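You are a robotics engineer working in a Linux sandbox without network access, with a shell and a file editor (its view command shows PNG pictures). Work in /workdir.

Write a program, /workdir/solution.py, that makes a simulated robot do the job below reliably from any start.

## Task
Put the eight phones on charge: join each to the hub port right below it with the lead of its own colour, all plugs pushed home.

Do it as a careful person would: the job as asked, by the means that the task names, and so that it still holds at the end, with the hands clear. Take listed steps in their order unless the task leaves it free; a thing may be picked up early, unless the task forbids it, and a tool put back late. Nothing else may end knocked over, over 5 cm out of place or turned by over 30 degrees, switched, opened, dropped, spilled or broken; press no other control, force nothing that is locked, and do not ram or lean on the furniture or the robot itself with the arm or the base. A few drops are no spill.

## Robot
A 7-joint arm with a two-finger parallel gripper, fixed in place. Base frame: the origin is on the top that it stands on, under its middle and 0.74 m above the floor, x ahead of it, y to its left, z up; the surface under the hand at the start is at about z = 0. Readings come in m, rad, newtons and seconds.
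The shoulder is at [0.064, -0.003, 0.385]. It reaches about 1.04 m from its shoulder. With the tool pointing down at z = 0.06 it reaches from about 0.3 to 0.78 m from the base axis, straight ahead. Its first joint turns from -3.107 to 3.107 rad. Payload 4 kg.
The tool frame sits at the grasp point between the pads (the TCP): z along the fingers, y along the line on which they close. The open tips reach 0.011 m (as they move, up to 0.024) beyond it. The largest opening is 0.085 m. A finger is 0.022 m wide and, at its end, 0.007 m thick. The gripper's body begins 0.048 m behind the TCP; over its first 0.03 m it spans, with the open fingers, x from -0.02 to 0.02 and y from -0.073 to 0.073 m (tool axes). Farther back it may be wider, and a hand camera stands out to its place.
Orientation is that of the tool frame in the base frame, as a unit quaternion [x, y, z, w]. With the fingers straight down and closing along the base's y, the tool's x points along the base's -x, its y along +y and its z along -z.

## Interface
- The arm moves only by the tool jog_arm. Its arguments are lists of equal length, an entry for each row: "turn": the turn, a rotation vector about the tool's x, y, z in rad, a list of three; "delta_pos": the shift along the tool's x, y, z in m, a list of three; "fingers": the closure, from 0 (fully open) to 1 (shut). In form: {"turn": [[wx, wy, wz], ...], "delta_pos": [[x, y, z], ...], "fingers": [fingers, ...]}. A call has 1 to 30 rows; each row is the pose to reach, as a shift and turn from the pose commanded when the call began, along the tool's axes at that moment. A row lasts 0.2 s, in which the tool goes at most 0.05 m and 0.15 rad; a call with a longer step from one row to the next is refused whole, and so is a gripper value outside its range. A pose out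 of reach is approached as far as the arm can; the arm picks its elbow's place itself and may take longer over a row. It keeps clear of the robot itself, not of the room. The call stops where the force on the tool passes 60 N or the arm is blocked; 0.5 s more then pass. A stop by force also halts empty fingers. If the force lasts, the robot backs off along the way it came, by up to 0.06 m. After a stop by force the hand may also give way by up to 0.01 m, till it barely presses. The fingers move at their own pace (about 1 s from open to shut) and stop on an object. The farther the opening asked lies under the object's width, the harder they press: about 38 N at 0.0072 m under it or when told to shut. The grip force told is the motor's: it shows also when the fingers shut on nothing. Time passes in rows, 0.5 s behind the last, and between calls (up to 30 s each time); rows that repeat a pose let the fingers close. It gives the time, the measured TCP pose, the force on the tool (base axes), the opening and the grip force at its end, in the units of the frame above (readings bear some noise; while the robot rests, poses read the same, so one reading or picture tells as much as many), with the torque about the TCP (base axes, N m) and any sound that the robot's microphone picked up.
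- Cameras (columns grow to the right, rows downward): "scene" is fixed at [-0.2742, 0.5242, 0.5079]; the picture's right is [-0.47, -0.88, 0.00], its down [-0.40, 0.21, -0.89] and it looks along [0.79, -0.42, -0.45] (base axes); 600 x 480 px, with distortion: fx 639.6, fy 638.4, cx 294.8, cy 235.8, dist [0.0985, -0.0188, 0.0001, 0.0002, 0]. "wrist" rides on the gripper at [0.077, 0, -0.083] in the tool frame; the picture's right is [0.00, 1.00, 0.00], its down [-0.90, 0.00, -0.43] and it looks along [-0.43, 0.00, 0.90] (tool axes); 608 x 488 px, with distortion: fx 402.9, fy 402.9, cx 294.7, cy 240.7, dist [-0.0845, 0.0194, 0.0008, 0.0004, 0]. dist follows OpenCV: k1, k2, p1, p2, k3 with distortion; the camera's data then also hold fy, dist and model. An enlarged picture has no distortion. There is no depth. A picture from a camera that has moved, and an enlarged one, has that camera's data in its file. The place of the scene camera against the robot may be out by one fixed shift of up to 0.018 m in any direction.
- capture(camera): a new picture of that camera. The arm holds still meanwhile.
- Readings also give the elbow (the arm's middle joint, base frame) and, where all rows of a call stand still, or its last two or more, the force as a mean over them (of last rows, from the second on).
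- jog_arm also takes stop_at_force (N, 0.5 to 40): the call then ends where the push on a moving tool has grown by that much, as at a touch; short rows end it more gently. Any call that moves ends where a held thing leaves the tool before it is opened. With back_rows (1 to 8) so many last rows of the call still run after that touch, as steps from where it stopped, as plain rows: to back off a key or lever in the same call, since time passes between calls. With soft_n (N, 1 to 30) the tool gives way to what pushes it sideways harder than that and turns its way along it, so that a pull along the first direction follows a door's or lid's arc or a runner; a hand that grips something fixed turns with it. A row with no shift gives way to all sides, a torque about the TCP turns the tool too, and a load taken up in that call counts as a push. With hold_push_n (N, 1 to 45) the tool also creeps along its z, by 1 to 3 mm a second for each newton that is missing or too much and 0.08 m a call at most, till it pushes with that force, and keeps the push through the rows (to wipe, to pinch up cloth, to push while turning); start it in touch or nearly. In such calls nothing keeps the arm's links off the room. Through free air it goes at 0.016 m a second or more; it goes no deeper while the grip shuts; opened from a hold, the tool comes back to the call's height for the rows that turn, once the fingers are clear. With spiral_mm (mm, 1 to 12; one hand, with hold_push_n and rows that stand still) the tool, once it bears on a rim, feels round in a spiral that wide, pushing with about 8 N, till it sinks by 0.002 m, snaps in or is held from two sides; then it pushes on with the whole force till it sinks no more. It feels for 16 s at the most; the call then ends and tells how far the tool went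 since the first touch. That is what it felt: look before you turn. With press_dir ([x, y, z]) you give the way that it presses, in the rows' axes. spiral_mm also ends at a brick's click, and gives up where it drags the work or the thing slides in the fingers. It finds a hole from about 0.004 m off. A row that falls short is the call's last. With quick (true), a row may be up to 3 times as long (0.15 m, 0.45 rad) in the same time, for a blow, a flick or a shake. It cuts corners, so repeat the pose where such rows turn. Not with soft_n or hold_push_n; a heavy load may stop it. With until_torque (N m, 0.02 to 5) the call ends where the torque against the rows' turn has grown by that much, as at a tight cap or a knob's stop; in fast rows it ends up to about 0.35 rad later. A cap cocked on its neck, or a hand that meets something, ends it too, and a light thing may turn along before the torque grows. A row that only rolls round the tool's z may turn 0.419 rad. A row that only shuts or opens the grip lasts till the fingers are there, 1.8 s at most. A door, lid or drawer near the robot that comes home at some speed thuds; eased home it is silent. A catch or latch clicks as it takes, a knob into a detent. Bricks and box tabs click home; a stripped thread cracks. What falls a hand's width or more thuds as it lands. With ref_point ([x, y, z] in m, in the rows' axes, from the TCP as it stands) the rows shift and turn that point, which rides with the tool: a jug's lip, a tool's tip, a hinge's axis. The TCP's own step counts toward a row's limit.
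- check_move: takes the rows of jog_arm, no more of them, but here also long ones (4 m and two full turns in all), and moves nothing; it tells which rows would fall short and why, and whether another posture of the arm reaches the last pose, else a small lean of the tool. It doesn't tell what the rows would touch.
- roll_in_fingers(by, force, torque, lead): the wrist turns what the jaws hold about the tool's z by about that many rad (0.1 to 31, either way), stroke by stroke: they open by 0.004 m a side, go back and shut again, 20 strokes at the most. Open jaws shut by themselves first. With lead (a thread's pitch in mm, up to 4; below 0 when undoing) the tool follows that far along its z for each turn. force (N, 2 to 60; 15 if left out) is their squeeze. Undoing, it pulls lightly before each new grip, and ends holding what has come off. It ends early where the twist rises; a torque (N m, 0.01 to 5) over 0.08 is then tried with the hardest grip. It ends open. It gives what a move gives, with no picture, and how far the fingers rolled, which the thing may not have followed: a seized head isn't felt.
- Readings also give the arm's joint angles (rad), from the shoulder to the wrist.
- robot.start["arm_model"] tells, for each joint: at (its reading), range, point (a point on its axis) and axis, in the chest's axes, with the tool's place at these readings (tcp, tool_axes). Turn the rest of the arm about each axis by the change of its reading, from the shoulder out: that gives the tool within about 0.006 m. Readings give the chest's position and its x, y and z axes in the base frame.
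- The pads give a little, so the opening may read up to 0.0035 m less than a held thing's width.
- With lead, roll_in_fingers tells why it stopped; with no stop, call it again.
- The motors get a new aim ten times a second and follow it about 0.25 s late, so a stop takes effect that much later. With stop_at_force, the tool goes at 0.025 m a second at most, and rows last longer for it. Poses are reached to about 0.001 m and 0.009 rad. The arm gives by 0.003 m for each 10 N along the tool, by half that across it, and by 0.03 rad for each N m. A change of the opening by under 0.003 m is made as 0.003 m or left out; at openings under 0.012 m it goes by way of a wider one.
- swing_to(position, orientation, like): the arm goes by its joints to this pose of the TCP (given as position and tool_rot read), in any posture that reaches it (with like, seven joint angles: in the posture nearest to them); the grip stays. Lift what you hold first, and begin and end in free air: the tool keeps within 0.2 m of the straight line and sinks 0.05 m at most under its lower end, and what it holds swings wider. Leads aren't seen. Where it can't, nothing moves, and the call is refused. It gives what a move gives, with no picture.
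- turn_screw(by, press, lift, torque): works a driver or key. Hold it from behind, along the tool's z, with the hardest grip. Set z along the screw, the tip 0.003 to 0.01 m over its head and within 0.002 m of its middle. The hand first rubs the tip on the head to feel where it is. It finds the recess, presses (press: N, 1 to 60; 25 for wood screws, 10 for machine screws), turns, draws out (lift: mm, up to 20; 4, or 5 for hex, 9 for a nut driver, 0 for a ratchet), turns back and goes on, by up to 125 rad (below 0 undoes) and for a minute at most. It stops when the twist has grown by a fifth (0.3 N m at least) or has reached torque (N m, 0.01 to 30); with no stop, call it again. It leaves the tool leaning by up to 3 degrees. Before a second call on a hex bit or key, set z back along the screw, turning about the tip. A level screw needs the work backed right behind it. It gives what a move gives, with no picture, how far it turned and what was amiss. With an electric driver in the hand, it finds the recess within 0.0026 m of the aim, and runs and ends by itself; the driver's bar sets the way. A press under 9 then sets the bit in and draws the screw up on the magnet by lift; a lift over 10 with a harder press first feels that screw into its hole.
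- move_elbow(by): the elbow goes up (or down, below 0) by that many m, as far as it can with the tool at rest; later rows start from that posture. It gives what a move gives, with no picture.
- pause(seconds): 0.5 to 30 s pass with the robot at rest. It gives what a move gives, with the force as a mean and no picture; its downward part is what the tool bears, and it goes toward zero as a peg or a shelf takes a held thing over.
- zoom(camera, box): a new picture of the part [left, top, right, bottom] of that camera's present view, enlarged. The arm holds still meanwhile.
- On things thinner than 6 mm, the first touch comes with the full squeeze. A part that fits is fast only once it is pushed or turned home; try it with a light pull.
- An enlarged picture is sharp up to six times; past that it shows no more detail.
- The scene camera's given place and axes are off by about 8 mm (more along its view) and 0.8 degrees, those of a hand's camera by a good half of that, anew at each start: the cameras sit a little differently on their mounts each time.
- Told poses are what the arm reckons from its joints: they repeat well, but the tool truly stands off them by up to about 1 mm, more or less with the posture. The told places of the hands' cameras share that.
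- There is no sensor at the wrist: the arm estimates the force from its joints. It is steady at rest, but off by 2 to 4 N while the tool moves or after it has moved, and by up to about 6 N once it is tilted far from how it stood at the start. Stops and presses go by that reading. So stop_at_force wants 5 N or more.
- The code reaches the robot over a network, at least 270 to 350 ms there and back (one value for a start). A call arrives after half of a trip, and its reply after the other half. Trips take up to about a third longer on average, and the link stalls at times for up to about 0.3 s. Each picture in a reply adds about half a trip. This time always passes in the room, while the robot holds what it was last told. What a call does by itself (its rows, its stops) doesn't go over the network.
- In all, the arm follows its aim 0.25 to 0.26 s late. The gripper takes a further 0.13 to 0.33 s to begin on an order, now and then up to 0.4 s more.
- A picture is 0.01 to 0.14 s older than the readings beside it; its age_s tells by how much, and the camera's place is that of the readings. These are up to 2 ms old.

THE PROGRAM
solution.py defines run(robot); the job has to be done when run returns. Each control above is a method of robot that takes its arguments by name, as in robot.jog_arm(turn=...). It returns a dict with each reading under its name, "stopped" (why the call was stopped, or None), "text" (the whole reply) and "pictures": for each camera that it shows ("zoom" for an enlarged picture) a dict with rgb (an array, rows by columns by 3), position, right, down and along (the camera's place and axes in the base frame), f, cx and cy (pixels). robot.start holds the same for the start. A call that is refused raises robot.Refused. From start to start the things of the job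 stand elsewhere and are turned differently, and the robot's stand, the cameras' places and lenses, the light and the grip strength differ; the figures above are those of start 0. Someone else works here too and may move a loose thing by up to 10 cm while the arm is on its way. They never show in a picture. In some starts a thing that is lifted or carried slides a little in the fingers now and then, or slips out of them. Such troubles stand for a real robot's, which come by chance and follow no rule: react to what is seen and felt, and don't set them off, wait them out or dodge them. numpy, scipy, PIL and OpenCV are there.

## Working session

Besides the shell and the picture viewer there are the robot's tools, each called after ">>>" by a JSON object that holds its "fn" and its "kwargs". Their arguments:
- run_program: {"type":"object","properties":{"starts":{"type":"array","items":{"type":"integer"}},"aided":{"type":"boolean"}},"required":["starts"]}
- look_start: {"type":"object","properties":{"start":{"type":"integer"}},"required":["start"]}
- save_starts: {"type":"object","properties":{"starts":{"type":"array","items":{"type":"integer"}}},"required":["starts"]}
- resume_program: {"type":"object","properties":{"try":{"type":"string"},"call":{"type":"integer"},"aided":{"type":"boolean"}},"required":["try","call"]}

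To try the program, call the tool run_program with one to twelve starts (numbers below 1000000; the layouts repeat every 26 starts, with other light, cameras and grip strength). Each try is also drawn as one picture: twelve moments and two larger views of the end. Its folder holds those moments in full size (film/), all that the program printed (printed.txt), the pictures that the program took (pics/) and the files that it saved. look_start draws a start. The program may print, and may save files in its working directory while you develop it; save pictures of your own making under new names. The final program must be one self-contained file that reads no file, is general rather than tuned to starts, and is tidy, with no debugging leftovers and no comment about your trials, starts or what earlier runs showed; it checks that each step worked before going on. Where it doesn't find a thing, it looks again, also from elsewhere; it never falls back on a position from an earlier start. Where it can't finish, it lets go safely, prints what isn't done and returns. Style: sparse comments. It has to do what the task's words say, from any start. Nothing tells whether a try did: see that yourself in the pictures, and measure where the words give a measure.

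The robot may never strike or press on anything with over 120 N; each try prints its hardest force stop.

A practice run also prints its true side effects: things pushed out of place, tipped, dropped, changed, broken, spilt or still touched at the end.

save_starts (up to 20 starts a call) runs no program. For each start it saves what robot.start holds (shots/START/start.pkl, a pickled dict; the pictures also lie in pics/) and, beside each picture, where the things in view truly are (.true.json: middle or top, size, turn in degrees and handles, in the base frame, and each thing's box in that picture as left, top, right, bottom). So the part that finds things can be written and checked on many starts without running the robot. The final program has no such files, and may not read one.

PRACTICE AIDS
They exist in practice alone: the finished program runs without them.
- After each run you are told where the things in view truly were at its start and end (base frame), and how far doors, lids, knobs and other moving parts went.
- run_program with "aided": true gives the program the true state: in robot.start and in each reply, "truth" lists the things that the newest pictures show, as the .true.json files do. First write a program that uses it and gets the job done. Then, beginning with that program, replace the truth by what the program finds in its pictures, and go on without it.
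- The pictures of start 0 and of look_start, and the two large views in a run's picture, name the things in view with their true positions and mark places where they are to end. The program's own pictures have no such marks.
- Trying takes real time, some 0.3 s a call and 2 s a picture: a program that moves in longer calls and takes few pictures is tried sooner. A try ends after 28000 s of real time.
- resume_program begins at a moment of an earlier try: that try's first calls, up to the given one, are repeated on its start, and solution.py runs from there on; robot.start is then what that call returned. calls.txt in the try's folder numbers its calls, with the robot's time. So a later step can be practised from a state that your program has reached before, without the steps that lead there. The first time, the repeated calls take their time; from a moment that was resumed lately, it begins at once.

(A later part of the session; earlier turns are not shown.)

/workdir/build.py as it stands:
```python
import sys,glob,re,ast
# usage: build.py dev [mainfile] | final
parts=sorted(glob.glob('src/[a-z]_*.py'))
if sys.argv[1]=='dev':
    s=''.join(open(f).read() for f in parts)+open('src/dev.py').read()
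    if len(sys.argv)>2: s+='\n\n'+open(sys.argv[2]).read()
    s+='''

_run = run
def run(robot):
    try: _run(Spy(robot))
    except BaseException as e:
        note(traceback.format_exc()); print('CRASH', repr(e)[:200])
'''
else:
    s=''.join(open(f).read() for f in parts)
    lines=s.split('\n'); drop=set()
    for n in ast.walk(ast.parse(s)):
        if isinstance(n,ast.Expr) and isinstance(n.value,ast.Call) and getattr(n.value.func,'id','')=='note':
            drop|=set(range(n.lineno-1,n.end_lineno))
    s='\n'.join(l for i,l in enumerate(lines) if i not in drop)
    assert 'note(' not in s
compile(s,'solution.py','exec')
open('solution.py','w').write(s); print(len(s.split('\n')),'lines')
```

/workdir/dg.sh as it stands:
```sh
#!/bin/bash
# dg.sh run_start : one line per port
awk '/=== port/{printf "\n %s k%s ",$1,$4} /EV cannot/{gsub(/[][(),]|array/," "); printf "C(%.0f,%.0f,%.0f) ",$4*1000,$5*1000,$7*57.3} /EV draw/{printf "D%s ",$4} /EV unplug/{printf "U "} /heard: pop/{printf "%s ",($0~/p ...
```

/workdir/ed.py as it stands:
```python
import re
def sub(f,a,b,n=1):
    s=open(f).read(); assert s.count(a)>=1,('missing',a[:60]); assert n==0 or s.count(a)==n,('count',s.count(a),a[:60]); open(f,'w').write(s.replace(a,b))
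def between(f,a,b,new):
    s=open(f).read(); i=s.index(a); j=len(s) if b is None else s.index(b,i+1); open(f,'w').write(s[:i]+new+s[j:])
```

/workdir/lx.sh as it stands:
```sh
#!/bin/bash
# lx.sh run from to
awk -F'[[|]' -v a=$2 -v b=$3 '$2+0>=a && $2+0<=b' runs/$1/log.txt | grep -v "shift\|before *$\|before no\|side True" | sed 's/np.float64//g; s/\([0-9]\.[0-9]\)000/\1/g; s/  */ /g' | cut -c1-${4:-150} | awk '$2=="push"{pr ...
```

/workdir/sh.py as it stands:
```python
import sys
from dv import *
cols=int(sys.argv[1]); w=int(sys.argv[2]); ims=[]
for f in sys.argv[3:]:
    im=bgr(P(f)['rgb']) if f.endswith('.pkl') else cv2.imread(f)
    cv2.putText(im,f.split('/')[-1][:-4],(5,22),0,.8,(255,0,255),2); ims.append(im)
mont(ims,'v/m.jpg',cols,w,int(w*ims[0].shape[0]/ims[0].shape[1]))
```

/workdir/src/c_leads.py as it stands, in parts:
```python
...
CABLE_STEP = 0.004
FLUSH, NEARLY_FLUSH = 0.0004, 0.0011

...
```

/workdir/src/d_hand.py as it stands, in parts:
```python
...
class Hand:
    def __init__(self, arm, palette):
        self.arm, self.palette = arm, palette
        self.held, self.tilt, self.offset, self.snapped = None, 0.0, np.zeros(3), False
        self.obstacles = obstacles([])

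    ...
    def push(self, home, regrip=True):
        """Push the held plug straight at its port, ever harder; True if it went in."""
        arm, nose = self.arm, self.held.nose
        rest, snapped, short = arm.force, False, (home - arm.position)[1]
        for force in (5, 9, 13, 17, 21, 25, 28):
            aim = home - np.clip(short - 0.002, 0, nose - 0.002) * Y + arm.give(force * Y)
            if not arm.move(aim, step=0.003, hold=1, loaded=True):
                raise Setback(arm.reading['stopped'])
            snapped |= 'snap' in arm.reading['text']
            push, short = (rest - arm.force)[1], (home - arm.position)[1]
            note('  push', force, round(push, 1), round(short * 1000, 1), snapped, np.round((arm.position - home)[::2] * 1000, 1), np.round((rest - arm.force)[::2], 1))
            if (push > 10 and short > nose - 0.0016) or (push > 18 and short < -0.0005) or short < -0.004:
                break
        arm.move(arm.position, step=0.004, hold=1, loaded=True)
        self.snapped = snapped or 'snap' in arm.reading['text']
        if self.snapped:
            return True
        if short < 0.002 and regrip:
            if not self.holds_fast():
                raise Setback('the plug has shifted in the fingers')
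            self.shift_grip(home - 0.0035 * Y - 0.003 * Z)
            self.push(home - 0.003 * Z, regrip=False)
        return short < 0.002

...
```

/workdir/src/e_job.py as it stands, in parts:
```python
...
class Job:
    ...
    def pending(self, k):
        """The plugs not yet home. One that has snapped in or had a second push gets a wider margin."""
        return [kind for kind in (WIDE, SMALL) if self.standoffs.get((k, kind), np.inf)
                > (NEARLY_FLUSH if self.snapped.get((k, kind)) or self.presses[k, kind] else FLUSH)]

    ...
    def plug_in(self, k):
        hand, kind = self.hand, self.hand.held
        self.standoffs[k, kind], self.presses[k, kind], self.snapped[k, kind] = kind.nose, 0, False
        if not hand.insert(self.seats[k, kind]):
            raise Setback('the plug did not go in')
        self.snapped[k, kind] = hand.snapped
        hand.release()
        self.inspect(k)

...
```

```bash
cd /workdir; cp -r src keep/src045; for r in runs/045_start*; do echo -n "$(basename $r) snaps $(grep -c 'snap' $r/log.txt) pops $(grep -c 'heard: pop' $r/log.txt) thud $(grep -c thud $r/log.txt) pull $(grep -c 'EV pull' $r/log.txt) :"; ./dg.sh $(basename $r) 200 | sed 's/\[[0-9|]*\] k[0-9]//; s/S([^)]*)//g' | tr '\n' ' ' | tr -s ' '; echo; done; grep -n "inspect 0\|standoff small" runs/045_start340/log.txt | sed -n '1,6p;$p' | cut -c1-100; ./lx.sh 045_start340 60 135 130 | grep -v "side\|turn" | tail -22
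```

```text
045_start338 snaps 16 pops 0 thud 0 pull 0 : d2 d3 d6 l7 d4 s6 <[641|187] e measured one> 
045_start339 snaps 16 pops 0 thud 0 pull 0 : l2 d3 d6 s3 d7 s6 
045_start340 snaps 16 pops 0 thud 0 pull 0 : d2 d3 d1 d6 s2 d7 s7 
045_start341 snaps 16 pops 0 thud 1 pull 1 : d2 d3 l6 regrip d7 THUD <[485|137] e measured one> 
045_start342 snaps 16 pops 0 thud 0 pull 0 : d2 d3 s0 d6 d7 s7 
045_start343 snaps 16 pops 0 thud 0 pull 0 : d2 d3 d6 d7 s4 s6 
045_start344 snaps 16 pops 0 thud 0 pull 0 : d2 d2 d3 d6 d7 C(-25,-31,62) D8 
045_start345 snaps 16 pops 0 thud 0 pull 0 : d2 l6 d3 s2 s3 d4 d4 l4 
045_start346 snaps 16 pops 0 thud 0 pull 0 : d2 l3 <[90|32] e measured one> d6 l3 l3 <[429|137] t show clearly> d4 d7 <[695|214] e measured one> 
045_start347 snaps 16 pops 0 thud 0 pull 0 : d2 d3 d6 s3 d7 
045_start348 snaps 16 pops 0 thud 0 pull 0 : d0 l2 d3 d6 l7 <[359|106] e measured one> d6 
045_start349 snaps 16 pops 0 thud 0 pull 1 : d2 d3 d6 l6 d7 press regrip 
5:[24|12] inspect 0 [-1000.0, -1000.0]
29:[103|34] inspect 0 [-0.5, -1000.0]
51:[142|41] standoff small 1.0500 0.4300 [-0.75  0.5   0.  ] False
52:[142|41] inspect 0 [-1.0, -0.5]
92:[228|64] standoff small 1.2300 0.3800 [0.25 1.   0.  ] False
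95:[231|66] standoff small 0.9000 0.3600 [-1.5  0.5  0. ] False
365:[743|220] inspect 0 [-0.8, -0.5]
[62|24] grip cable 0.0017 tilt 0.15 strain -0.146 [-1.4993 -0.7015 1.5 ] [-0.5346 -0.1356 -0.1625] [ 0.1 1.1 -0.7 2. 1.2 0.8 -0.3]
[78|29] scan 0:2/0.6 1:2/0.6 2:2/0.7 3:2/0.7 4:2/0.3 5:2/0.7 6:2/0.7 7:2/0.5 map029
[83|32] close 0 wide [ 0.0387 -0.0629 0.004 ] yaw 6 pitch -0 score 1.00 
[86|32] grip wide 0.0160 tilt 0.15 strain -0.066 [-1.5006 0.5985 1.6 ] [0.1652 0.1065 0.0387] [ 0.7 0.9 -0.1 2.2 0.1 -0.1 -2.3]
[91|33] sight [-0.1 0. 0.4] 0.1576
5.6/6.1 9.3/4.4 14.5/2.9 
[97|33] ! jog_arm None ['heard: snap']
13.8/-1.5 18.9/-1.8 
[103|34] standoff wide 1.0200 0.3600 [-0.25 0.5 0. ] False
[103|34] inspect 0 [-0.5, -1000.0]
[110|38] close 0 small [ 0.0831 -0.0867 0.0037] yaw -54 pitch -1 score 1.10 
[113|38] grip small 0.0120 tilt 0.15 strain -0.055 [-3. -0.003 1.3 ] [-0.2024 0.2485 -0.067 ] [ 0.7 0.9 -0.2 2.3 -0.7 -0.3 -2.6]
[116|39] sight [-0.2 0. 0.3] 0.1490
8.6/6.2 10.6/6.1 8.2/6.2 12.1/6.0 6.3/4.8 10.2/3.8 14.7/3.5 19.0/3.3 21.5/1.8 
```

```bash
cd /workdir && sed -n '36,53p' runs/045_start340/log.txt | cut -c1-150; python3 sh.py 4 400 runs/045_start340/p039.pkl runs/045_start340/p041.pkl runs/045_start340/p066.pkl runs/045_start340/p220.pkl; echo; grep -B14 -A16 "EV pull" runs/045_start341/log.txt | grep -v "before\|side\|turn" | cut -c1-130;  echo; grep -B12 -A3 "EV press" runs/045_start349/log.txt | grep -v "before\|side\|turn" | cut -c1-130
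```

```text
[118|39] before 
[119|39]   push 5 8.6000 6.2000 False [ 0.2 -0.4] [0.1 1. ]
[120|39]   push 9 10.6000 6.1000 False [ 0.3 -0.3] [-0.3  0.3]
[124|39] before 
[125|39]   push 5 8.2000 6.2000 False [0.5 0.2] [-0.8 -3. ]
[126|39]   push 9 12.1000 6.0000 False [0.6 0.3] [-0.9 -3.6]
[130|39] before 
[131|39]   push 5 6.3000 4.8000 False [-0.1  0.1] [ 1.8 -1.6]
[132|39]   push 9 10.2000 3.8000 False [-0.1  0.1] [ 2.3 -1.2]
[133|39]   push 13 14.7000 3.5000 False [-0.1  0.4] [ 2.6 -1.1]
[134|39]   push 17 19.0000 3.3000 False [-0.   0.5] [ 1.7 -2.3]
[135|39]   push 21 21.5000 1.8000 False [0.3 1.1] [ 4.  -1.6]
[136|39]   ! jog_arm None ['heard: snap']
[136|39]   push 25 25.1000 -1.1000 True [0.1 1.6] [2.6 1. ]
[141|40] standoff wide 1.0300 0.3700 [0. 1. 0.] False
[142|41] standoff small 1.0500 0.4300 [-0.75  0.5   0.  ] False
[142|41] inspect 0 [-1.0, -0.5]
[142|41] inspect -1 [-1000.0, -1000.0]

[242|74] close 2 wide [-0.1003 -0.2676  0.0042] yaw 9 pitch 1 score 1.05 
[245|74] grip wide 0.0159 tilt 0.55 strain -0.029 [-0.1001 -0.0999  1.1   ] [-0.3816 -0.1346  0.1494] [-0.9  1.1 -0.5  2.4  0.3  0
[250|75] sight [-0.1  0.   0.7] 0.5427
[253|75]   push 5 4.7000 7.0000 False [-0.4  0.3] [-1.4  1.7]
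[254|75]   push 9 8.5000 5.6000 False [-0.5  0.5] [-0.5  1.1]
[255|75]   push 13 11.3000 4.3000 False [-0.3  0.7] [-1.4  2.2]
[256|75]   push 17 14.5000 3.2000 False [-0.7  1.2] [-1.6  2. ]
[257|75]   push 21 18.7000 2.7000 False [-0.3  1.8] [-1.  -0.3]
[258|75]   push 25 21.0000 1.3000 False [-0.4  2.9] [-1.  -1.5]
[259|75]   push 28 20.3000 -0.2000 False [-0.4  3.3] [-0.4  1. ]
[261|75] EV pull 0.2165
[262|75] EV regrip
[266|75]   push 5 6.6000 2.8000 False [-0.4  0.6] [-0.7  0.5]
[267|75]   push 9 10.1000 2.6000 False [-0.4  0.7] [-0.8  0.3]
[268|75]   push 13 12.0000 2.3000 False [-0.2  0.6] [-1.1  1. ]
[269|75]   push 17 14.5000 1.8000 False [-0.3  0.7] [-0.8  0.8]
[270|75]   ! jog_arm None ['heard: snap']
[270|75]   push 21 10.3000 -2.3000 True [-0.3  0.9] [-0.5  3.4]
[271|75]   push 25 14.0000 -2.4000 True [-0.3  1. ] [-0.1  2.7]
[272|75]   push 28 16.0000 -2.4000 True [-0.4  1. ] [-0.1  2.4]
[277|76] standoff wide 1.0800 0.4200 [0. 1. 0.] False
[277|76] inspect 2 [-1.0, -1000.0]
[284|80] close 2 small [ 0.0825 -0.0666  0.0036] yaw -44 pitch 1 score 1.16 
[287|80] grip small 0.0118 tilt 0.15 strain -0.150 [-0.2005 -0.9999  1.2   ] [-0.0164  0.3683  0.1716] [ 0.5  0.9  0.   2.  -0.4  

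[625|182] sight [ 0.2  0.  -0.1] 0.3465
[628|182]   push 5 4.5000 6.3000 False [-1.   0.5] [0.2 0.4]
[629|182]   push 9 9.7000 4.8000 False [-0.7  0.8] [ 1.7 -1.2]
[630|182]   push 13 14.0000 3.8000 False [-0.8  0.9] [ 2.  -0.6]
[631|182]   push 17 18.2000 3.2000 False [-0.9  1.1] [ 2.1 -0.4]
[632|182]   push 21 21.2000 2.7000 False [-1.   1.2] [1.7 0.3]
[633|182]   push 25 25.0000 1.6000 False [-1.4  1.2] [ 1.1 -0.2]
[634|182]   push 28 26.4000 0.9000 False [-1.4  1.1] [-0.4  0.9]
[635|182]   ! jog_arm None ['heard: snap']
[639|183] standoff wide 0.9300 0.4300 [-0.5  -1.25  0.  ] False
[639|183] inspect 7 [1.3, -1000.0]
[639|183] EV press
[643|183] grip wide 0.0161 tilt 0.35 strain 0.009 [-3.2002  0.8992  1.5   ] [-0.258  -0.7125  0.5619] [ 0.2  1.5 -0.4  0.3  0.   1
[644|183]   push 5 5.8000 1.1000 False [-0.4  0.2] [0.6 0.4]
[645|183]   push 9 8.1000 -0.4000 False [-0.3  0.5] [-1.1  2.1]
```

View /workdir/v/m.jpg

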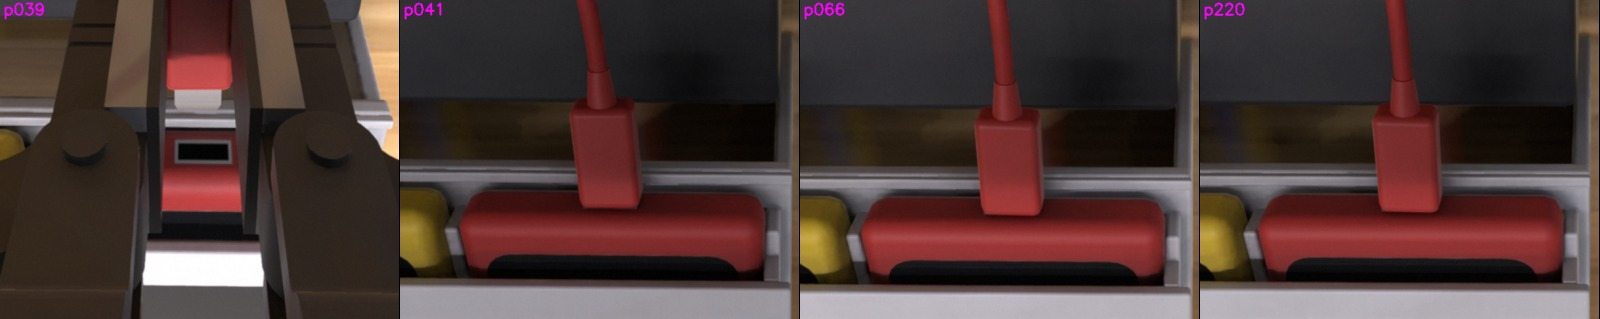

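```bash
cd /workdir && python3 - <<'E'
from ed import *
c='src/c_leads.py'; e='src/e_job.py'; d='src/d_hand.py'
sub(c,"FLUSH, NEARLY_FLUSH = 0.0004, 0.0011","FLUSH, NEARLY_FLUSH = 0.0004, 0.0008")
sub(d,'''        self.snapped = snapped or 'snap' in arm.reading['text']
        if self.snapped:
            return True
''','''        self.snapped_home = snapped and short < 0
        if snapped or 'snap' in arm.reading['text']:
            return True
''')
sub(d,"self.offset, self.snapped = None","self.offset, self.snapped_home = None")
sub(e,"self.snapped[k, kind] = hand.snapped\n","self.snapped[k, kind] = hand.snapped_home\n")
sub(e,"One that has snapped in or had","One that has snapped home or had")
E
python3 build.py dev; rm -rf runs/045_start*/pics; du -sh runs | cut -f1; df -h . | tail -1
```

```text
1706 lines
19G
/dev/vda        252G   21G   61G  26% /
```

>>> {"fn": "run_program", "kwargs": {"starts": [350,351,352,353,354,355,356,357,358,359,360,361]}}

```text
start 350: the program ran to its end; ended at 1282 s after 806 calls; force stops 0; side effects: none; picture: runs/046_start350/film.png
truly, at the start (base frame, m): red charging lead middle [0.36, 0.151, 0.002]; wide red plug middle [0.341, 0.22, 0.004], turned 2.0 degrees; small red plug middle [0.375, 0.22, 0.004], turned 2.0 degrees; yellow charging lead middle [0.551, 0.178, 0.002]; wide yellow plug middle [0.546, 0.25, 0.004], turned -10.0 degrees; small yellow plug middle [0.579, 0.243, 0.004], turned -10.0 degrees; blue charging lead middle [0.263, 0.136, 0.002]; wide blue plug middle [0.268, 0.208, 0.004], turned -18.0 degrees; small blue plug middle [0.3, 0.196, 0.004], turned -18.0 degrees; white charging lead middle [0.404, 0.235, 0.002]; wide white plug middle [0.361, 0.293, 0.004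], turned 23.0 degrees; small white plug middle [0.393, 0.305, 0.004], turned 23.0 degrees; green charging lead middle [0.696, 0.237, 0.002]; wide green plug middle [0.682, 0.308, 0.004], turned -2.0 degrees; small green plug middle [0.716, 0.306, 0.004], turned -2.0 degrees; purple charging lead middle [0.757, 0.216, 0.002]
truly, at the end (base frame, m): red charging lead middle [0.318, 0.316, 0.049]; wide red plug middle [0.297, 0.342, 0.032], turned 0.0 degrees; small red plug middle [0.298, 0.395, 0.079], turned 0.0 degrees; yellow charging lead middle [0.387, 0.324, 0.045]; wide yellow plug middle [0.363, 0.342, 0.032], turned 0.0 degrees; small yellow plug middle [0.363, 0.395, 0.079], turned 0.0 degrees; blue charging lead middle [0.45, 0.313, 0.048]; wide blue plug middle [0.429, 0.342, 0.032], turned 0.0 degrees; small blue plug middle [0.429, 0.395, 0.079], turned 0.0 degrees; white charging lead middle [0.517, 0.322, 0.044]; wide white plug middle [0.495, 0.342, 0.032], turned 0.0 degrees; small white plug middle [0.495, 0.395, 0.079], turned 0.0 degrees; green charging lead middle [0.582, 0.32, 0.044]; wide green plug middle [0.561, 0.342, 0.032], turned 0.0 degrees; small green plug middle [0.56, 0.395, 0.079], turned 0.0 degrees; purple charging lead middle [0.65, 0.326, 0.046]
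All phones are on charge.

start 351: the program ran to its end; ended at 1156 s after 714 calls; force stops 0; side effects: none; picture: runs/046_start351/film.png
truly, at the start (base frame, m): red charging lead middle [0.267, 0.153, 0.002]; wide red plug middle [0.287, 0.222, 0.004], turned -29.0 degrees; small red plug middle [0.316, 0.205, 0.004], turned -30.0 degrees; yellow charging lead middle [0.528, 0.222, 0.002]; wide yellow plug middle [0.494, 0.286, 0.004], turned 15.0 degrees; small yellow plug middle [0.527, 0.293, 0.004], turned 14.0 degrees; blue charging lead middle [0.27, 0.235, 0.002]; wide blue plug middle [0.276, 0.298, 0.004], turned -1.0 degrees; small blue plug middle [0.31, 0.296, 0.004], turned -2.0 degrees; white charging lead middle [0.381, 0.18, 0.002]; wide white plug middle [0.362, 0.25, 0.004], turned 1.0 degrees; small white plug middle [0.396, 0.25, 0.004], turned 1.0 degrees; green charging lead middle [0.668, 0.146, 0.002]; wide green plug middle [0.638, 0.212, 0.004], turned 11.0 degrees; small green plug middle [0.672, 0.218, 0.004], turned 11.0 degrees; purple charging lead middle [0.725, 0.13, 0.002]
truly, at the end (base frame, m): red charging lead middle [0.271, 0.323, 0.048]; wide red plug middle [0.247, 0.342, 0.032], turned 0.0 degrees; small red plug middle [0.248, 0.395, 0.079], turned 0.0 degrees; yellow charging lead middle [0.336, 0.325, 0.045]; wide yellow plug middle [0.313, 0.342, 0.032], turned 0.0 degrees; small yellow plug middle [0.312, 0.395, 0.079], turned 0.0 degrees; blue charging lead middle [0.367, 0.306, 0.058]; wide blue plug middle [0.379, 0.342, 0.032], turned 0.0 degrees; small blue plug middle [0.379, 0.395, 0.079], turned 0.0 degrees; white charging lead middle [0.469, 0.317, 0.047]; wide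 white plug middle [0.445, 0.342, 0.032], turned 0.0 degrees; small white plug middle [0.444, 0.395, 0.079], turned 0.0 degrees; green charging lead middle [0.534, 0.325, 0.045]; wide green plug middle [0.511, 0.342, 0.032], turned 0.0 degrees; small green plug middle [0.511, 0.395, 0.079], turned 0.0 degrees; purple charging lead middle [0.601, 0.326, 0.046]
All phones are on charge.

start 352: the program ran to its end; ended at 1136 s after 688 calls; force stops 0; side effects: none; picture: runs/046_start352/film.png
truly, at the start (base frame, m): red charging lead middle [0.292, 0.198, 0.002]; wide red plug middle [0.287, 0.269, 0.004], turned -9.0 degrees; small red plug middle [0.32, 0.263, 0.004], turned -9.0 degrees; yellow charging lead middle [0.511, 0.212, 0.002]; wide yellow plug middle [0.494, 0.282, 0.004], turned 0.0 degrees; small yellow plug middle [0.528, 0.281, 0.004], turned 0.0 degrees; blue charging lead middle [0.221, 0.131, 0.002]; wide blue plug middle [0.206, 0.202, 0.004], turned -1.0 degrees; small blue plug middle [0.24, 0.2, 0.004], turned -1.0 degrees; white charging lead middle [0.36, 0.194, 0.002]; wide white plug middle [0.358, 0.266, 0.004], turned -12.0 degrees; small white plug middle [0.391, 0.258, 0.004], turned -12.0 degrees; green charging lead middle [0.622, 0.167, 0.002]; wide green plug middle [0.64, 0.237, 0.004], turned -27.0 degrees; small green plug middle [0.669, 0.221, 0.004], turned -27.0 degrees; purple charging lead middle [0.708, 0.228, 0.002]
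truly, at the end (base frame, m): red charging lead middle [0.271, 0.322, 0.047]; wide red plug middle [0.247, 0.342, 0.032], turned 0.0 degrees; small red plug middle [0.247, 0.395, 0.079], turned 0.0 degrees; yellow charging lead middle [0.336, 0.323, 0.044]; wide yellow plug middle [0.313, 0.342, 0.032], turned 0.0 degrees; small yellow plug middle [0.313, 0.395, 0.079], turned 0.0 degrees; blue charging lead middle [0.403, 0.324, 0.045]; wide blue plug middle [0.379, 0.342, 0.032], turned 0.0 degrees; small blue plug middle [0.38, 0.395, 0.079], turned 0.0 degrees; white charging lead middle [0.47, 0.318, 0.045]; wide white plug middle [0.445, 0.342, 0.032], turned 0.0 degrees; small white plug middle [0.445, 0.395, 0.079], turned 0.0 degrees; green charging lead middle [0.534, 0.322, 0.044]; wide green plug middle [0.511, 0.342, 0.032], turned 0.0 degrees; small green plug middle [0.511, 0.395, 0.079], turned 0.0 degrees; purple charging lead middle [0.6, 0.324, 0.044]
All phones are on charge.

start 353: the program ran to its end; ended at 1172 s after 707 calls; force stops 0; side effects: none; picture: runs/046_start353/film.png
truly, at the start (base frame, m): red charging lead middle [0.296, 0.166, 0.003]; wide red plug middle [0.292, 0.238, 0.005], turned -9.0 degrees; small red plug middle [0.32, 0.231, 0.004], turned -7.0 degrees; yellow charging lead middle [0.495, 0.239, 0.002]; wide yellow plug middle [0.499, 0.312, 0.004], turned -17.0 degrees; small yellow plug middle [0.531, 0.301, 0.004], turned -17.0 degrees; blue charging lead middle [0.212, 0.232, 0.002]; wide blue plug middle [0.205, 0.303, 0.004], turned -7.0 degrees; small blue plug middle [0.238, 0.298, 0.004], turned -7.0 degrees; white charging lead middle [0.295, 0.233, 0.002]; wide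 white plug middle [0.285, 0.304, 0.004], turned -7.0 degrees; small white plug middle [0.32, 0.302, 0.004], turned -8.0 degrees; green charging lead middle [0.645, 0.226, 0.002]; wide green plug middle [0.635, 0.298, 0.004], turned -5.0 degrees; small green plug middle [0.669, 0.293, 0.004], turned -5.0 degrees; purple charging lead middle [0.733, 0.122, 0.002]
truly, at the end (base frame, m): red charging lead middle [0.271, 0.325, 0.044]; wide red plug middle [0.247, 0.342, 0.032], turned 0.0 degrees; small red plug middle [0.247, 0.395, 0.079], turned 0.0 degrees; yellow charging lead middle [0.331, 0.308, 0.054]; wide yellow plug middle [0.313, 0.341, 0.031], turned -3.0 degrees; small yellow plug middle [0.314, 0.395, 0.079], turned 0.0 degrees; blue charging lead middle [0.401, 0.32, 0.049]; wide blue plug middle [0.379, 0.341, 0.033], turned -1.0 degrees; small blue plug middle [0.379, 0.395, 0.079], turned 0.0 degrees; white charging lead middle [0.466, 0.314, 0.044]; wide white plug middle [0.445, 0.342, 0.032], turned 0.0 degrees; small white plug middle [0.445, 0.395, 0.079], turned 0.0 degrees; green charging lead middle [0.533, 0.321, 0.044]; wide green plug middle [0.511, 0.342, 0.033], turned 0.0 degrees; small green plug middle [0.51, 0.395, 0.079], turned 0.0 degrees; purple charging lead middle [0.601, 0.327, 0.046]
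All phones are on charge.

start 354: the program ran to its end; ended at 1201 s after 757 calls; force stops 0; side effects: none; picture: runs/046_start354/film.png
truly, at the start (base frame, m): red charging lead middle [0.349, 0.213, 0.002]; wide red plug middle [0.337, 0.284, 0.004], turned -4.0 degrees; small red plug middle [0.371, 0.281, 0.004], turned -4.0 degrees; yellow charging lead middle [0.575, 0.246, 0.006]; wide yellow plug middle [0.547, 0.312, 0.004], turned 8.0 degrees; small yellow plug middle [0.581, 0.316, 0.004], turned 8.0 degrees; blue charging lead middle [0.253, 0.154, 0.002]; wide blue plug middle [0.256, 0.226, 0.004], turned -16.0 degrees; small blue plug middle [0.288, 0.215, 0.004], turned -16.0 degrees; white charging lead middle [0.418, 0.195, 0.002]; wide white plug middle [0.405, 0.266, 0.004], turned -3.0 degrees; small white plug middle [0.438, 0.263, 0.004], turned -3.0 degrees; green charging lead middle [0.708, 0.241, 0.002]; wide green plug middle [0.689, 0.311, 0.004], turned 1.0 degrees; small green plug middle [0.723, 0.31, 0.004], turned 1.0 degrees; purple charging lead middle [0.786, 0.232, 0.002]
truly, at the end (base frame, m): red charging lead middle [0.32, 0.321, 0.047]; wide red plug middle [0.297, 0.342, 0.032], turned 0.0 degrees; small red plug middle [0.297, 0.395, 0.079], turned 0.0 degrees; yellow charging lead middle [0.384, 0.309, 0.053]; wide yellow plug middle [0.363, 0.342, 0.032], turned 0.0 degrees; small yellow plug middle [0.364, 0.395, 0.079], turned 0.0 degrees; blue charging lead middle [0.448, 0.309, 0.056]; wide blue plug middle [0.429, 0.342, 0.032], turned 0.0 degrees; small blue plug middle [0.429, 0.395, 0.079], turned 0.0 degrees; white charging lead middle [0.518, 0.323, 0.044]; wide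 white plug middle [0.495, 0.342, 0.032], turned 0.0 degrees; small white plug middle [0.495, 0.395, 0.079], turned 0.0 degrees; green charging lead middle [0.589, 0.332, 0.052]; wide green plug middle [0.561, 0.342, 0.032], turned 0.0 degrees; small green plug middle [0.56, 0.395, 0.079], turned 0.0 degrees; purple charging lead middle [0.65, 0.325, 0.046]
All phones are on charge.

start 355: the program ran to its end; ended at 1242 s after 758 calls; force stops 0; side effects: none; picture: runs/046_start355/film.png
truly, at the start (base frame, m): red charging lead middle [0.342, 0.189, 0.002]; wide red plug middle [0.331, 0.261, 0.004], turned -4.0 degrees; small red plug middle [0.365, 0.257, 0.004], turned -4.0 degrees; yellow charging lead middle [0.575, 0.165, 0.002]; wide yellow plug middle [0.544, 0.231, 0.004], turned 12.0 degrees; small yellow plug middle [0.577, 0.237, 0.004], turned 12.0 degrees; blue charging lead middle [0.265, 0.242, 0.002]; wide blue plug middle [0.25, 0.313, 0.004], turned -2.0 degrees; small blue plug middle [0.284, 0.311, 0.004], turned -2.0 degrees; white charging lead middle [0.449, 0.143, 0.002]; wide white plug middle [0.422, 0.21, 0.004], turned 9.0 degrees; small white plug middle [0.455, 0.214, 0.004], turned 9.0 degrees; green charging lead middle [0.701, 0.135, 0.002]; wide green plug middle [0.675, 0.203, 0.004], turned 7.0 degrees; small green plug middle [0.709, 0.206, 0.004], turned 7.0 degrees; purple charging lead middle [0.745, 0.237, 0.002]
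truly, at the end (base frame, m): red charging lead middle [0.318, 0.31, 0.056]; wide red plug middle [0.297, 0.342, 0.032], turned 0.0 degrees; small red plug middle [0.298, 0.395, 0.079], turned 0.0 degrees; yellow charging lead middle [0.386, 0.325, 0.044]; wide yellow plug middle [0.363, 0.342, 0.032], turned 0.0 degrees; small yellow plug middle [0.363, 0.395, 0.079], turned 0.0 degrees; blue charging lead middle [0.451, 0.322, 0.048]; wide blue plug middle [0.429, 0.342, 0.032], turned 0.0 degrees; small blue plug middle [0.429, 0.395, 0.079], turned 0.0 degrees; white charging lead middle [0.518, 0.322, 0.044]; wide white plug middle [0.495, 0.342, 0.032], turned 0.0 degrees; small white plug middle [0.495, 0.395, 0.079], turned 0.0 degrees; green charging lead middle [0.583, 0.32, 0.046]; wide green plug middle [0.561, 0.342, 0.032], turned 0.0 degrees; small green plug middle [0.561, 0.395, 0.079], turned 0.0 degrees; purple charging lead middle [0.654, 0.338, 0.059]
Setback at port 8: stopped in row 9: the held thing left the tool; the commanded pose is now the measured one
Setback at port 8: the plug does not show clearly
Setback at port 8: a finger has landed on something
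All phones are on charge.

start 356: the program ran to its end; ended at 1238 s after 756 calls; force stops 0; side effects: none; picture: runs/046_start356/film.png
truly, at the start (base frame, m): red charging lead middle [0.273, -0.075, 0.002]; wide red plug middle [0.311, -0.013, 0.004], turned -45.0 degrees; small red plug middle [0.334, -0.039, 0.004], turned -45.0 degrees; yellow charging lead middle [0.467, -0.209, 0.002]; wide yellow plug middle [0.49, -0.141, 0.004], turned -33.0 degrees; small yellow plug middle [0.518, -0.16, 0.004], turned -33.0 degrees; blue charging lead middle [0.176, -0.046, 0.002]; wide blue plug middle [0.234, -0.002, 0.004], turned -66.0 degrees; small blue plug middle [0.246, -0.034, 0.004], turned -66.0 degrees; white charging lead middle [0.344, -0.068, 0.002]; wide white plug middle [0.375, -0.002, 0.004], turned -41.0 degrees; small white plug middle [0.4, -0.025, 0.004], turned -41.0 degrees; green charging lead middle [0.492, -0.351, 0.003]; wide green plug middle [0.525, -0.285, 0.004], turned -39.0 degrees; small green plug middle [0.549, -0.308, 0.004], turned -39.0 degrees; purple charging lead middle [0.514, -0.431, 0.002]
truly, at the end (base frame, m): red charging lead middle [0.343, 0.035, 0.047]; wide red plug middle [0.346, 0.067, 0.032], turned -45.0 degrees; small red plug middle [0.384, 0.104, 0.079], turned -45.0 degrees; yellow charging lead middle [0.398, -0.007, 0.043]; wide yellow plug middle [0.393, 0.02, 0.032], turned -45.0 degrees; small yellow plug middle [0.43, 0.058, 0.079], turned -45.0 degrees; blue charging lead middle [0.431, -0.063, 0.053]; wide blue plug middle [0.439, -0.026, 0.032], turned -45.0 degrees; small blue plug middle [0.477, 0.011, 0.079], turned -45.0 degrees; white charging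 lead middle [0.496, -0.101, 0.051]; wide white plug middle [0.486, -0.073, 0.032], turned -45.0 degrees; small white plug middle [0.523, -0.035, 0.079], turned -45.0 degrees; green charging lead middle [0.538, -0.149, 0.046]; wide green plug middle [0.532, -0.119, 0.032], turned -45.0 degrees; small green plug middle [0.57, -0.082, 0.079], turned -45.0 degrees; purple charging lead middle [0.583, -0.195, 0.045]
All phones are on charge.

start 357: the program ran to its end; ended at 1375 s after 804 calls; force stops 0; side effects: none; picture: runs/046_start357/film.png
truly, at the start (base frame, m): red charging lead middle [0.356, 0.153, 0.003]; wide red plug middle [0.325, 0.216, 0.004], turned 14.0 degrees; small red plug middle [0.351, 0.225, 0.004], turned 17.0 degrees; yellow charging lead middle [0.559, 0.232, 0.002]; wide yellow plug middle [0.544, 0.303, 0.004], turned -2.0 degrees; small yellow plug middle [0.578, 0.301, 0.004], turned -2.0 degrees; blue charging lead middle [0.355, 0.239, 0.004]; wide blue plug middle [0.31, 0.297, 0.004], turned 27.0 degrees; small blue plug middle [0.337, 0.305, 0.004], turned 28.0 degrees; white charging lead middle [0.401, 0.233, 0.005]; wide white plug middle [0.383, 0.298, 0.004], turned -2.0 degrees; small white plug middle [0.413, 0.306, 0.004], turned 4.0 degrees; green charging lead middle [0.688, 0.145, 0.002]; wide green plug middle [0.685, 0.217, 0.004], turned -11.0 degrees; small green plug middle [0.718, 0.209, 0.004], turned -11.0 degrees; purple charging lead middle [0.783, 0.184, 0.002]
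truly, at the end (base frame, m): red charging lead middle [0.321, 0.321, 0.047]; wide red plug middle [0.297, 0.342, 0.032], turned 0.0 degrees; small red plug middle [0.298, 0.395, 0.079], turned 0.0 degrees; yellow charging lead middle [0.386, 0.324, 0.044]; wide yellow plug middle [0.363, 0.342, 0.032], turned 0.0 degrees; small yellow plug middle [0.364, 0.395, 0.079], turned 0.0 degrees; blue charging lead middle [0.452, 0.322, 0.045]; wide blue plug middle [0.429, 0.342, 0.032], turned 0.0 degrees; small blue plug middle [0.429, 0.395, 0.079], turned 0.0 degrees; white charging lead middle [0.517, 0.314, 0.043]; wide white plug middle [0.495, 0.342, 0.032], turned 0.0 degrees; small white plug middle [0.495, 0.395, 0.079], turned 0.0 degrees; green charging lead middle [0.584, 0.324, 0.045]; wide green plug middle [0.561, 0.342, 0.032], turned 0.0 degrees; small green plug middle [0.561, 0.395, 0.079], turned 0.0 degrees; purple charging lead middle [0.631, 0.318, 0.056]
All phones are on charge.

start 358: the program ran to its end; ended at 1122 s after 669 calls; force stops 0; side effects: none; picture: runs/046_start358/film.png
truly, at the start (base frame, m): red charging lead middle [0.353, 0.195, 0.002]; wide red plug middle [0.338, 0.265, 0.004], turned -1.0 degrees; small red plug middle [0.372, 0.264, 0.004], turned -1.0 degrees; yellow charging lead middle [0.559, 0.211, 0.002]; wide yellow plug middle [0.543, 0.282, 0.004], turned -1.0 degrees; small yellow plug middle [0.577, 0.28, 0.004], turned -1.0 degrees; blue charging lead middle [0.295, 0.17, 0.002]; wide blue plug middle [0.257, 0.231, 0.004], turned 18.0 degrees; small blue plug middle [0.289, 0.241, 0.004], turned 18.0 degrees; white charging lead middle [0.418, 0.221, 0.002]; wide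 white plug middle [0.409, 0.293, 0.004], turned -7.0 degrees; small white plug middle [0.443, 0.287, 0.004], turned -7.0 degrees; green charging lead middle [0.705, 0.213, 0.002]; wide green plug middle [0.687, 0.283, 0.004], turned 1.0 degrees; small green plug middle [0.721, 0.282, 0.004], turned 1.0 degrees; purple charging lead middle [0.773, 0.178, 0.002]
truly, at the end (base frame, m): red charging lead middle [0.319, 0.32, 0.047]; wide red plug middle [0.297, 0.342, 0.032], turned 0.0 degrees; small red plug middle [0.297, 0.395, 0.079], turned 0.0 degrees; yellow charging lead middle [0.386, 0.323, 0.044]; wide yellow plug middle [0.363, 0.342, 0.032], turned 0.0 degrees; small yellow plug middle [0.363, 0.395, 0.079], turned 0.0 degrees; blue charging lead middle [0.451, 0.321, 0.048]; wide blue plug middle [0.429, 0.342, 0.032], turned 0.0 degrees; small blue plug middle [0.429, 0.395, 0.079], turned 0.0 degrees; white charging lead middle [0.517, 0.318, 0.046]; wide white plug middle [0.495, 0.342, 0.032], turned 0.0 degrees; small white plug middle [0.495, 0.395, 0.079], turned 0.0 degrees; green charging lead middle [0.584, 0.322, 0.044]; wide green plug middle [0.561, 0.342, 0.032], turned 0.0 degrees; small green plug middle [0.562, 0.395, 0.079], turned 0.0 degrees; purple charging lead middle [0.649, 0.322, 0.044]
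All phones are on charge.

start 359: the program ran to its end; ended at 1094 s after 672 calls; force stops 0; side effects: none; picture: runs/046_start359/film.png
truly, at the start (base frame, m): red charging lead middle [0.297, 0.166, 0.002]; wide red plug middle [0.287, 0.237, 0.004], turned -6.0 degrees; small red plug middle [0.321, 0.233, 0.004], turned -6.0 degrees; yellow charging lead middle [0.497, 0.212, 0.002]; wide yellow plug middle [0.495, 0.285, 0.004], turned -12.0 degrees; small yellow plug middle [0.528, 0.276, 0.004], turned -12.0 degrees; blue charging lead middle [0.224, 0.228, 0.002]; wide blue plug middle [0.206, 0.299, 0.004], turned 1.0 degrees; small blue plug middle [0.24, 0.298, 0.004], turned 1.0 degrees; white charging lead middle [0.367, 0.22, 0.002]; wide white plug middle [0.353, 0.291, 0.004], turned -2.0 degrees; small white plug middle [0.387, 0.289, 0.004], turned -2.0 degrees; green charging lead middle [0.646, 0.203, 0.002]; wide green plug middle [0.635, 0.275, 0.004], turned -5.0 degrees; small green plug middle [0.669, 0.271, 0.004], turned -5.0 degrees; purple charging lead middle [0.73, 0.247, 0.002]
truly, at the end (base frame, m): red charging lead middle [0.27, 0.321, 0.048]; wide red plug middle [0.247, 0.342, 0.032], turned 0.0 degrees; small red plug middle [0.247, 0.395, 0.079], turned 0.0 degrees; yellow charging lead middle [0.337, 0.324, 0.044]; wide yellow plug middle [0.313, 0.342, 0.032], turned 0.0 degrees; small yellow plug middle [0.314, 0.395, 0.079], turned 0.0 degrees; blue charging lead middle [0.402, 0.323, 0.045]; wide blue plug middle [0.379, 0.342, 0.032], turned 0.0 degrees; small blue plug middle [0.379, 0.395, 0.079], turned 0.0 degrees; white charging lead middle [0.468, 0.324, 0.045]; wide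 white plug middle [0.445, 0.342, 0.032], turned 0.0 degrees; small white plug middle [0.445, 0.395, 0.079], turned 0.0 degrees; green charging lead middle [0.532, 0.315, 0.044]; wide green plug middle [0.511, 0.342, 0.032], turned 0.0 degrees; small green plug middle [0.511, 0.395, 0.079], turned 0.0 degrees; purple charging lead middle [0.6, 0.325, 0.044]
All phones are on charge.

start 360: the program ran to its end; ended at 1130 s after 715 calls; force stops 0; side effects: none; picture: runs/046_start360/film.png
truly, at the start (base frame, m): red charging lead middle [0.377, 0.148, 0.002]; wide red plug middle [0.338, 0.209, 0.004], turned 19.0 degrees; small red plug middle [0.371, 0.219, 0.004], turned 19.0 degrees; yellow charging lead middle [0.584, 0.235, 0.002]; wide yellow plug middle [0.549, 0.299, 0.004], turned 15.0 degrees; small yellow plug middle [0.582, 0.306, 0.004], turned 15.0 degrees; blue charging lead middle [0.318, 0.227, 0.002]; wide blue plug middle [0.296, 0.283, 0.004], turned 31.0 degrees; small blue plug middle [0.326, 0.299, 0.004], turned 31.0 degrees; white charging lead middle [0.395, 0.215, 0.002]; wide white plug middle [0.381, 0.288, 0.004], turned -21.0 degrees; small white plug middle [0.413, 0.275, 0.004], turned -21.0 degrees; green charging lead middle [0.684, 0.143, 0.002]; wide green plug middle [0.669, 0.214, 0.004], turned -1.0 degrees; small green plug middle [0.703, 0.212, 0.004], turned -1.0 degrees; purple charging lead middle [0.768, 0.233, 0.002]
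truly, at the end (base frame, m): red charging lead middle [0.321, 0.323, 0.047]; wide red plug middle [0.297, 0.342, 0.032], turned 0.0 degrees; small red plug middle [0.297, 0.395, 0.079], turned 0.0 degrees; yellow charging lead middle [0.386, 0.324, 0.044]; wide yellow plug middle [0.363, 0.342, 0.032], turned 0.0 degrees; small yellow plug middle [0.363, 0.395, 0.079], turned 0.0 degrees; blue charging lead middle [0.408, 0.311, 0.056]; wide blue plug middle [0.429, 0.342, 0.032], turned 0.0 degrees; small blue plug middle [0.429, 0.395, 0.079], turned 0.0 degrees; white charging lead middle [0.526, 0.342, 0.058]; wide white plug middle [0.495, 0.342, 0.032], turned 0.0 degrees; small white plug middle [0.495, 0.395, 0.079], turned 0.0 degrees; green charging lead middle [0.584, 0.319, 0.046]; wide green plug middle [0.561, 0.342, 0.032], turned 0.0 degrees; small green plug middle [0.561, 0.395, 0.079], turned 0.0 degrees; purple charging lead middle [0.65, 0.324, 0.044]
All phones are on charge.

start 361: the program ran to its end; ended at 1206 s after 743 calls; force stops 0; side effects: none; picture: runs/046_start361/film.png
truly, at the start (base frame, m): red charging lead middle [0.356, 0.151, 0.002]; wide red plug middle [0.33, 0.219, 0.004], turned 7.0 degrees; small red plug middle [0.364, 0.222, 0.004], turned 7.0 degrees; yellow charging lead middle [0.567, 0.192, 0.002]; wide yellow plug middle [0.544, 0.261, 0.004], turned 5.0 degrees; small yellow plug middle [0.578, 0.263, 0.004], turned 5.0 degrees; blue charging lead middle [0.306, 0.233, 0.002]; wide blue plug middle [0.289, 0.3, 0.004], turned 9.0 degrees; small blue plug middle [0.323, 0.304, 0.004], turned 9.0 degrees; white charging lead middle [0.394, 0.212, 0.002]; wide white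 plug middle [0.4, 0.287, 0.004], turned -28.0 degrees; small white plug middle [0.43, 0.27, 0.004], turned -28.0 degrees; green charging lead middle [0.698, 0.179, 0.002]; wide green plug middle [0.689, 0.251, 0.004], turned -6.0 degrees; small green plug middle [0.723, 0.246, 0.004], turned -6.0 degrees; purple charging lead middle [0.772, 0.236, 0.002]
truly, at the end (base frame, m): red charging lead middle [0.323, 0.327, 0.05]; wide red plug middle [0.297, 0.342, 0.032], turned 0.0 degrees; small red plug middle [0.297, 0.395, 0.079], turned 0.0 degrees; yellow charging lead middle [0.386, 0.322, 0.044]; wide yellow plug middle [0.363, 0.342, 0.032], turned 0.0 degrees; small yellow plug middle [0.363, 0.395, 0.079], turned 0.0 degrees; blue charging lead middle [0.44, 0.306, 0.053]; wide blue plug middle [0.429, 0.342, 0.032], turned 0.0 degrees; small blue plug middle [0.429, 0.395, 0.079], turned 0.0 degrees; white charging lead middle [0.52, 0.324, 0.046]; wide white plug middle [0.495, 0.342, 0.032], turned 0.0 degrees; small white plug middle [0.494, 0.395, 0.079], turned 0.0 degrees; green charging lead middle [0.584, 0.319, 0.046]; wide green plug middle [0.561, 0.342, 0.032], turned 0.0 degrees; small green plug middle [0.561, 0.395, 0.079], turned 0.0 degrees; purple charging lead middle [0.65, 0.323, 0.044]
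All phones are on charge.
```

```bash
cd /workdir && cat > bs.sh <<'E'
#!/bin/bash
for r in runs/$1_start*; do echo -n "$(basename $r) snaps $(grep -c 'snap' $r/log.txt) pops $(grep -c 'heard: pop' $r/log.txt) pull $(grep -c 'EV pull' $r/log.txt) :"; ./dg.sh $(basename $r) 300 | sed 's/\[[0-9|]*\] k[0-9]//; s/S([^)]*)//g' | tr '\n' ' ' | tr -s ' '; echo; rm -rf $r/pics; done
E
chmod +x bs.sh; ./bs.sh 046; awk '/=== port 1/,/=== port 3/' runs/046_start353/log.txt | grep "close . wide\|grip wide\|push\|snap\|sight\|inspect\|standoff wide" | cut -c1-120 | sed 's/000 / /g' | head -50; tail -26 runs/046_start353/log.txt | grep "inspect\|wide" | cut -c1-90 | tail -7
```

```text
046_start350 snaps 16 pops 0 pull 0 : l2 d3 d6 s3 l6 s3 d7 l6 l6 s7 
046_start351 snaps 16 pops 0 pull 0 : d0 l2 d3 d6 d7 s6 
046_start352 snaps 16 pops 0 pull 1 : l2 d3 d6 l7 regrip 
046_start353 snaps 16 pops 0 pull 0 : d2 l0 l3 d6 C(-4,-20,42) D4 d7 
046_start354 snaps 16 pops 0 pull 0 : l2 d3 d6 d7 C(-19,-27,57) D7 d5 
046_start355 snaps 17 pops 1 pull 0 : d2 d3 d6 d7 s7 <[644|187] e measured one> <[655|192] t show clearly> U P <[695|201] d on something> 
046_start356 snaps 16 pops 0 pull 0 : l2 d3 d6 d4 l4 d7 s6 
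046_start357 snaps 16 pops 0 pull 0 : d0 d3 d3 d6 l3 s2 d4 d7 d4 s6 
046_start358 snaps 16 pops 0 pull 0 : d2 d3 d6 d7 
046_start359 snaps 16 pops 0 pull 0 : d2 d3 d6 d7 
046_start360 snaps 16 pops 0 pull 0 : d0 l2 d3 l6 s3 d7 
046_start361 snaps 16 pops 0 pull 0 : d0 l2 d3 l6 d7 s3 l6 
[158|47] inspect 1 [-1000.0, -1000.0]
[197|61] close 1 wide [ 0.1853 -0.0401  0.004 ] yaw -17 pitch -0 score 1.02 
[200|61] grip wide 0.0159 tilt 0.15 strain -0.228 [-0.7001  0.2997  0.    ] [ 0.2979  0.0158 -0.3078] [ 0.5  1.  -0.1  1
[205|62] sight [0.  0.  0.3] 0.1460
[208|62]   push 5 6.3 6.4 False [-0.3 -0.2] [ 0.8 -0.3]
[209|62]   push 9 10.3 4.7 False [0.2 0. ] [0.6 0.5]
[210|62]   push 13 15.1 3.3 False [0.1 0.2] [-0.6  0.4]
[211|62]   ! jog_arm None ['heard: snap']
[211|62]   push 17 15.1 -0.9 True [0.3 0.4] [0.5 0.6]
[212|62]   push 21 19.8 -1.1 True [0.4 0.6] [1.4 0.5]
[217|63] standoff wide 0.9900 0.3900 [0.25 0.5  0.  ] False
[217|63] inspect 1 [-0.5, -1000.0]
[241|70] sight [0.2 0.  0.5] 0.1500
[244|70]   push 5 5.8 4.6 False [0.3 0.4] [-0.5 -0.2]
[245|70]   push 9 9.2 3.1 False [0.  0.3] [-1.4  0.3]
[246|70]   ! jog_arm None ['heard: snap']
[246|70]   push 13 8.6 -0.6 True [0.1 1.1] [-1.   1.2]
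[247|70]   push 17 13.2 -0.9 True [0.1 0.8] [-0.4  1.6]
[248|70]   push 21 16.4 -1.1 True [0.1 1.4] [-0.8  2.3]
[249|70]   push 25 19.7 -1.3 True [0.3 1.5] [-0.2  2.4]
[254|71] standoff wide 0.9100 0.4200 [-1.   -0.75  0.  ] False
[255|72] inspect 1 [0.7, -0.8]
[257|73] standoff wide 0.9700 0.4100 [0.25 0.   0.  ] False
[258|74] inspect 0 [-0.0, -0.8]
[258|74] inspect 2 [-1000.0, -1000.0]
[275|82] close 2 wide [-0.1034 -0.2882  0.0042] yaw 12 pitch 1 score 1.08 
[278|82] grip wide 0.0159 tilt 0.60 strain -0.030 [-2.2004  0.8991 -0.7   ] [0.0924 0.0649 0.7541] [-0.8  1.2 -0.5  2.3 
[283|83] sight [-0.1  0.   0.5] 0.6020
[286|83]   push 5 4.8 6.3 False [-0.4 -0.1] [-0.3  0.4]
[287|83]   push 9 7.5 4.7 False [-0.1 -0. ] [0.3 0. ]
[288|83]   push 13 11.6 3.6 False [-0.4  0.6] [-0.2  1.4]
[289|83]   push 17 13.4 2.6 False [-0.2  1.5] [0.3 1.4]
[290|83]   push 21 17.9 2.0 False [-0.5  2. ] [ 0.3 -0.9]
[291|83]   push 25 15.6 -0.9 False [-0.5  2.1] [-0.1  0.3]
[292|83]   ! jog_arm None ['heard: snap']
[292|83]   push 28 16.6 -1.1 True [-0.5  2.2] [-0.8  2.3]
[297|84] standoff wide 1.0400 0.4 [-0.25  0.25  0.  ] False
[297|84] inspect 2 [-0.2, -1000.0]
[310|89] sight [0.  0.  0.3] 0.1513
[313|89]   push 5 5.2 4.3 False [ 0.1 -0.3] [0.7 1.5]
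[314|89]   push 9 8.4 3.1 False [0.2 0.2] [1.2 2.8]
[315|89]   ! jog_arm None ['heard: snap']
[315|89]   push 13 8.8 -0.5 True [0.1 0.4] [0.7 1.8]
[316|89]   push 17 13.2 -0.8 True [0.  0.5] [-0.4  2.3]
[317|89]   push 21 17.4 -1.0 True [0.1 0.6] [-0.4  1.9]
[318|89]   push 25 20.0 -2.1 True [0.2 1. ] [0.3 1.9]
[323|90] standoff wide 1.0100 0.3900 [0.   0.25 0.  ] False
[324|91] inspect 2 [-0.2, -1.2]
[326|92] standoff wide 0.8800 0.4200 [-1.   -0.25  0.  ] False
[327|93] inspect 1 [0.3, -1.0]
[697|204] inspect 3 [-0.5, -1.2]
[699|205] standoff wide 1.0000 0.4000 [-0.25  0.25  0.  ] False
[700|206] inspect 2 [-0.2, -1.0]
[702|207] standoff wide 0.8800 0.3800 [-1.5  0.   0. ] False
[703|208] inspect 1 [-0.0, -1.2]
[705|209] standoff wide 0.9800 0.4100 [0.   0.25 0.  ] False
[706|210] inspect 0 [-0.2, -1.0]
```

```bash
cd /workdir && ./lx.sh 046_start353 217 243 170; python3 sh.py 4 400 runs/046_start353/p063.pkl runs/046_start353/p064.pkl runs/046_start353/p071.pkl runs/046_start353/p207.pkl runs/046_start353/p084.pkl runs/046_start353/p205.pkl runs/046_start353/p209.pkl runs/046_start353/p068.pkl
```

```text
[217|63] standoff wide 0.9900 0.3900 [0.25 0.5 0. ] False
[217|63] inspect 1 [-0.5, -1000.0]
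[219|64] EV cannot (array([-0.0045, -0.0198, 0.0035]), 0.74)
[219|64] EV draw 4 [ 0.0167 -0.0448 0.002 ] 0.6665 0.0
[224|65] grip cable 0.0021 tilt 0.15 strain -0.139 [-0.7 0.0997 -0.7 ] [-0.247 0.1419 0.1919] [ 0.5 1. -0.3 2. 0.3 0.2 -1.9]
[233|68] side 1.0123
[235|69] close 1 small [ 0.0538 -0.0939 0.0039] yaw -45 pitch -2 score 1.02 
[235|69] turn 0.0
[238|69] grip small 0.0120 tilt 0.15 strain -0.069 [-1.1002 0.3996 -0.4 ] [ 0.1605 -0.0827 0.194 ] [ 0.6 0.9 -0.1 2.2 -0.4 -0.2 -2.6]
[241|70] sight [0.2 0. 0.5] 0.1500
```

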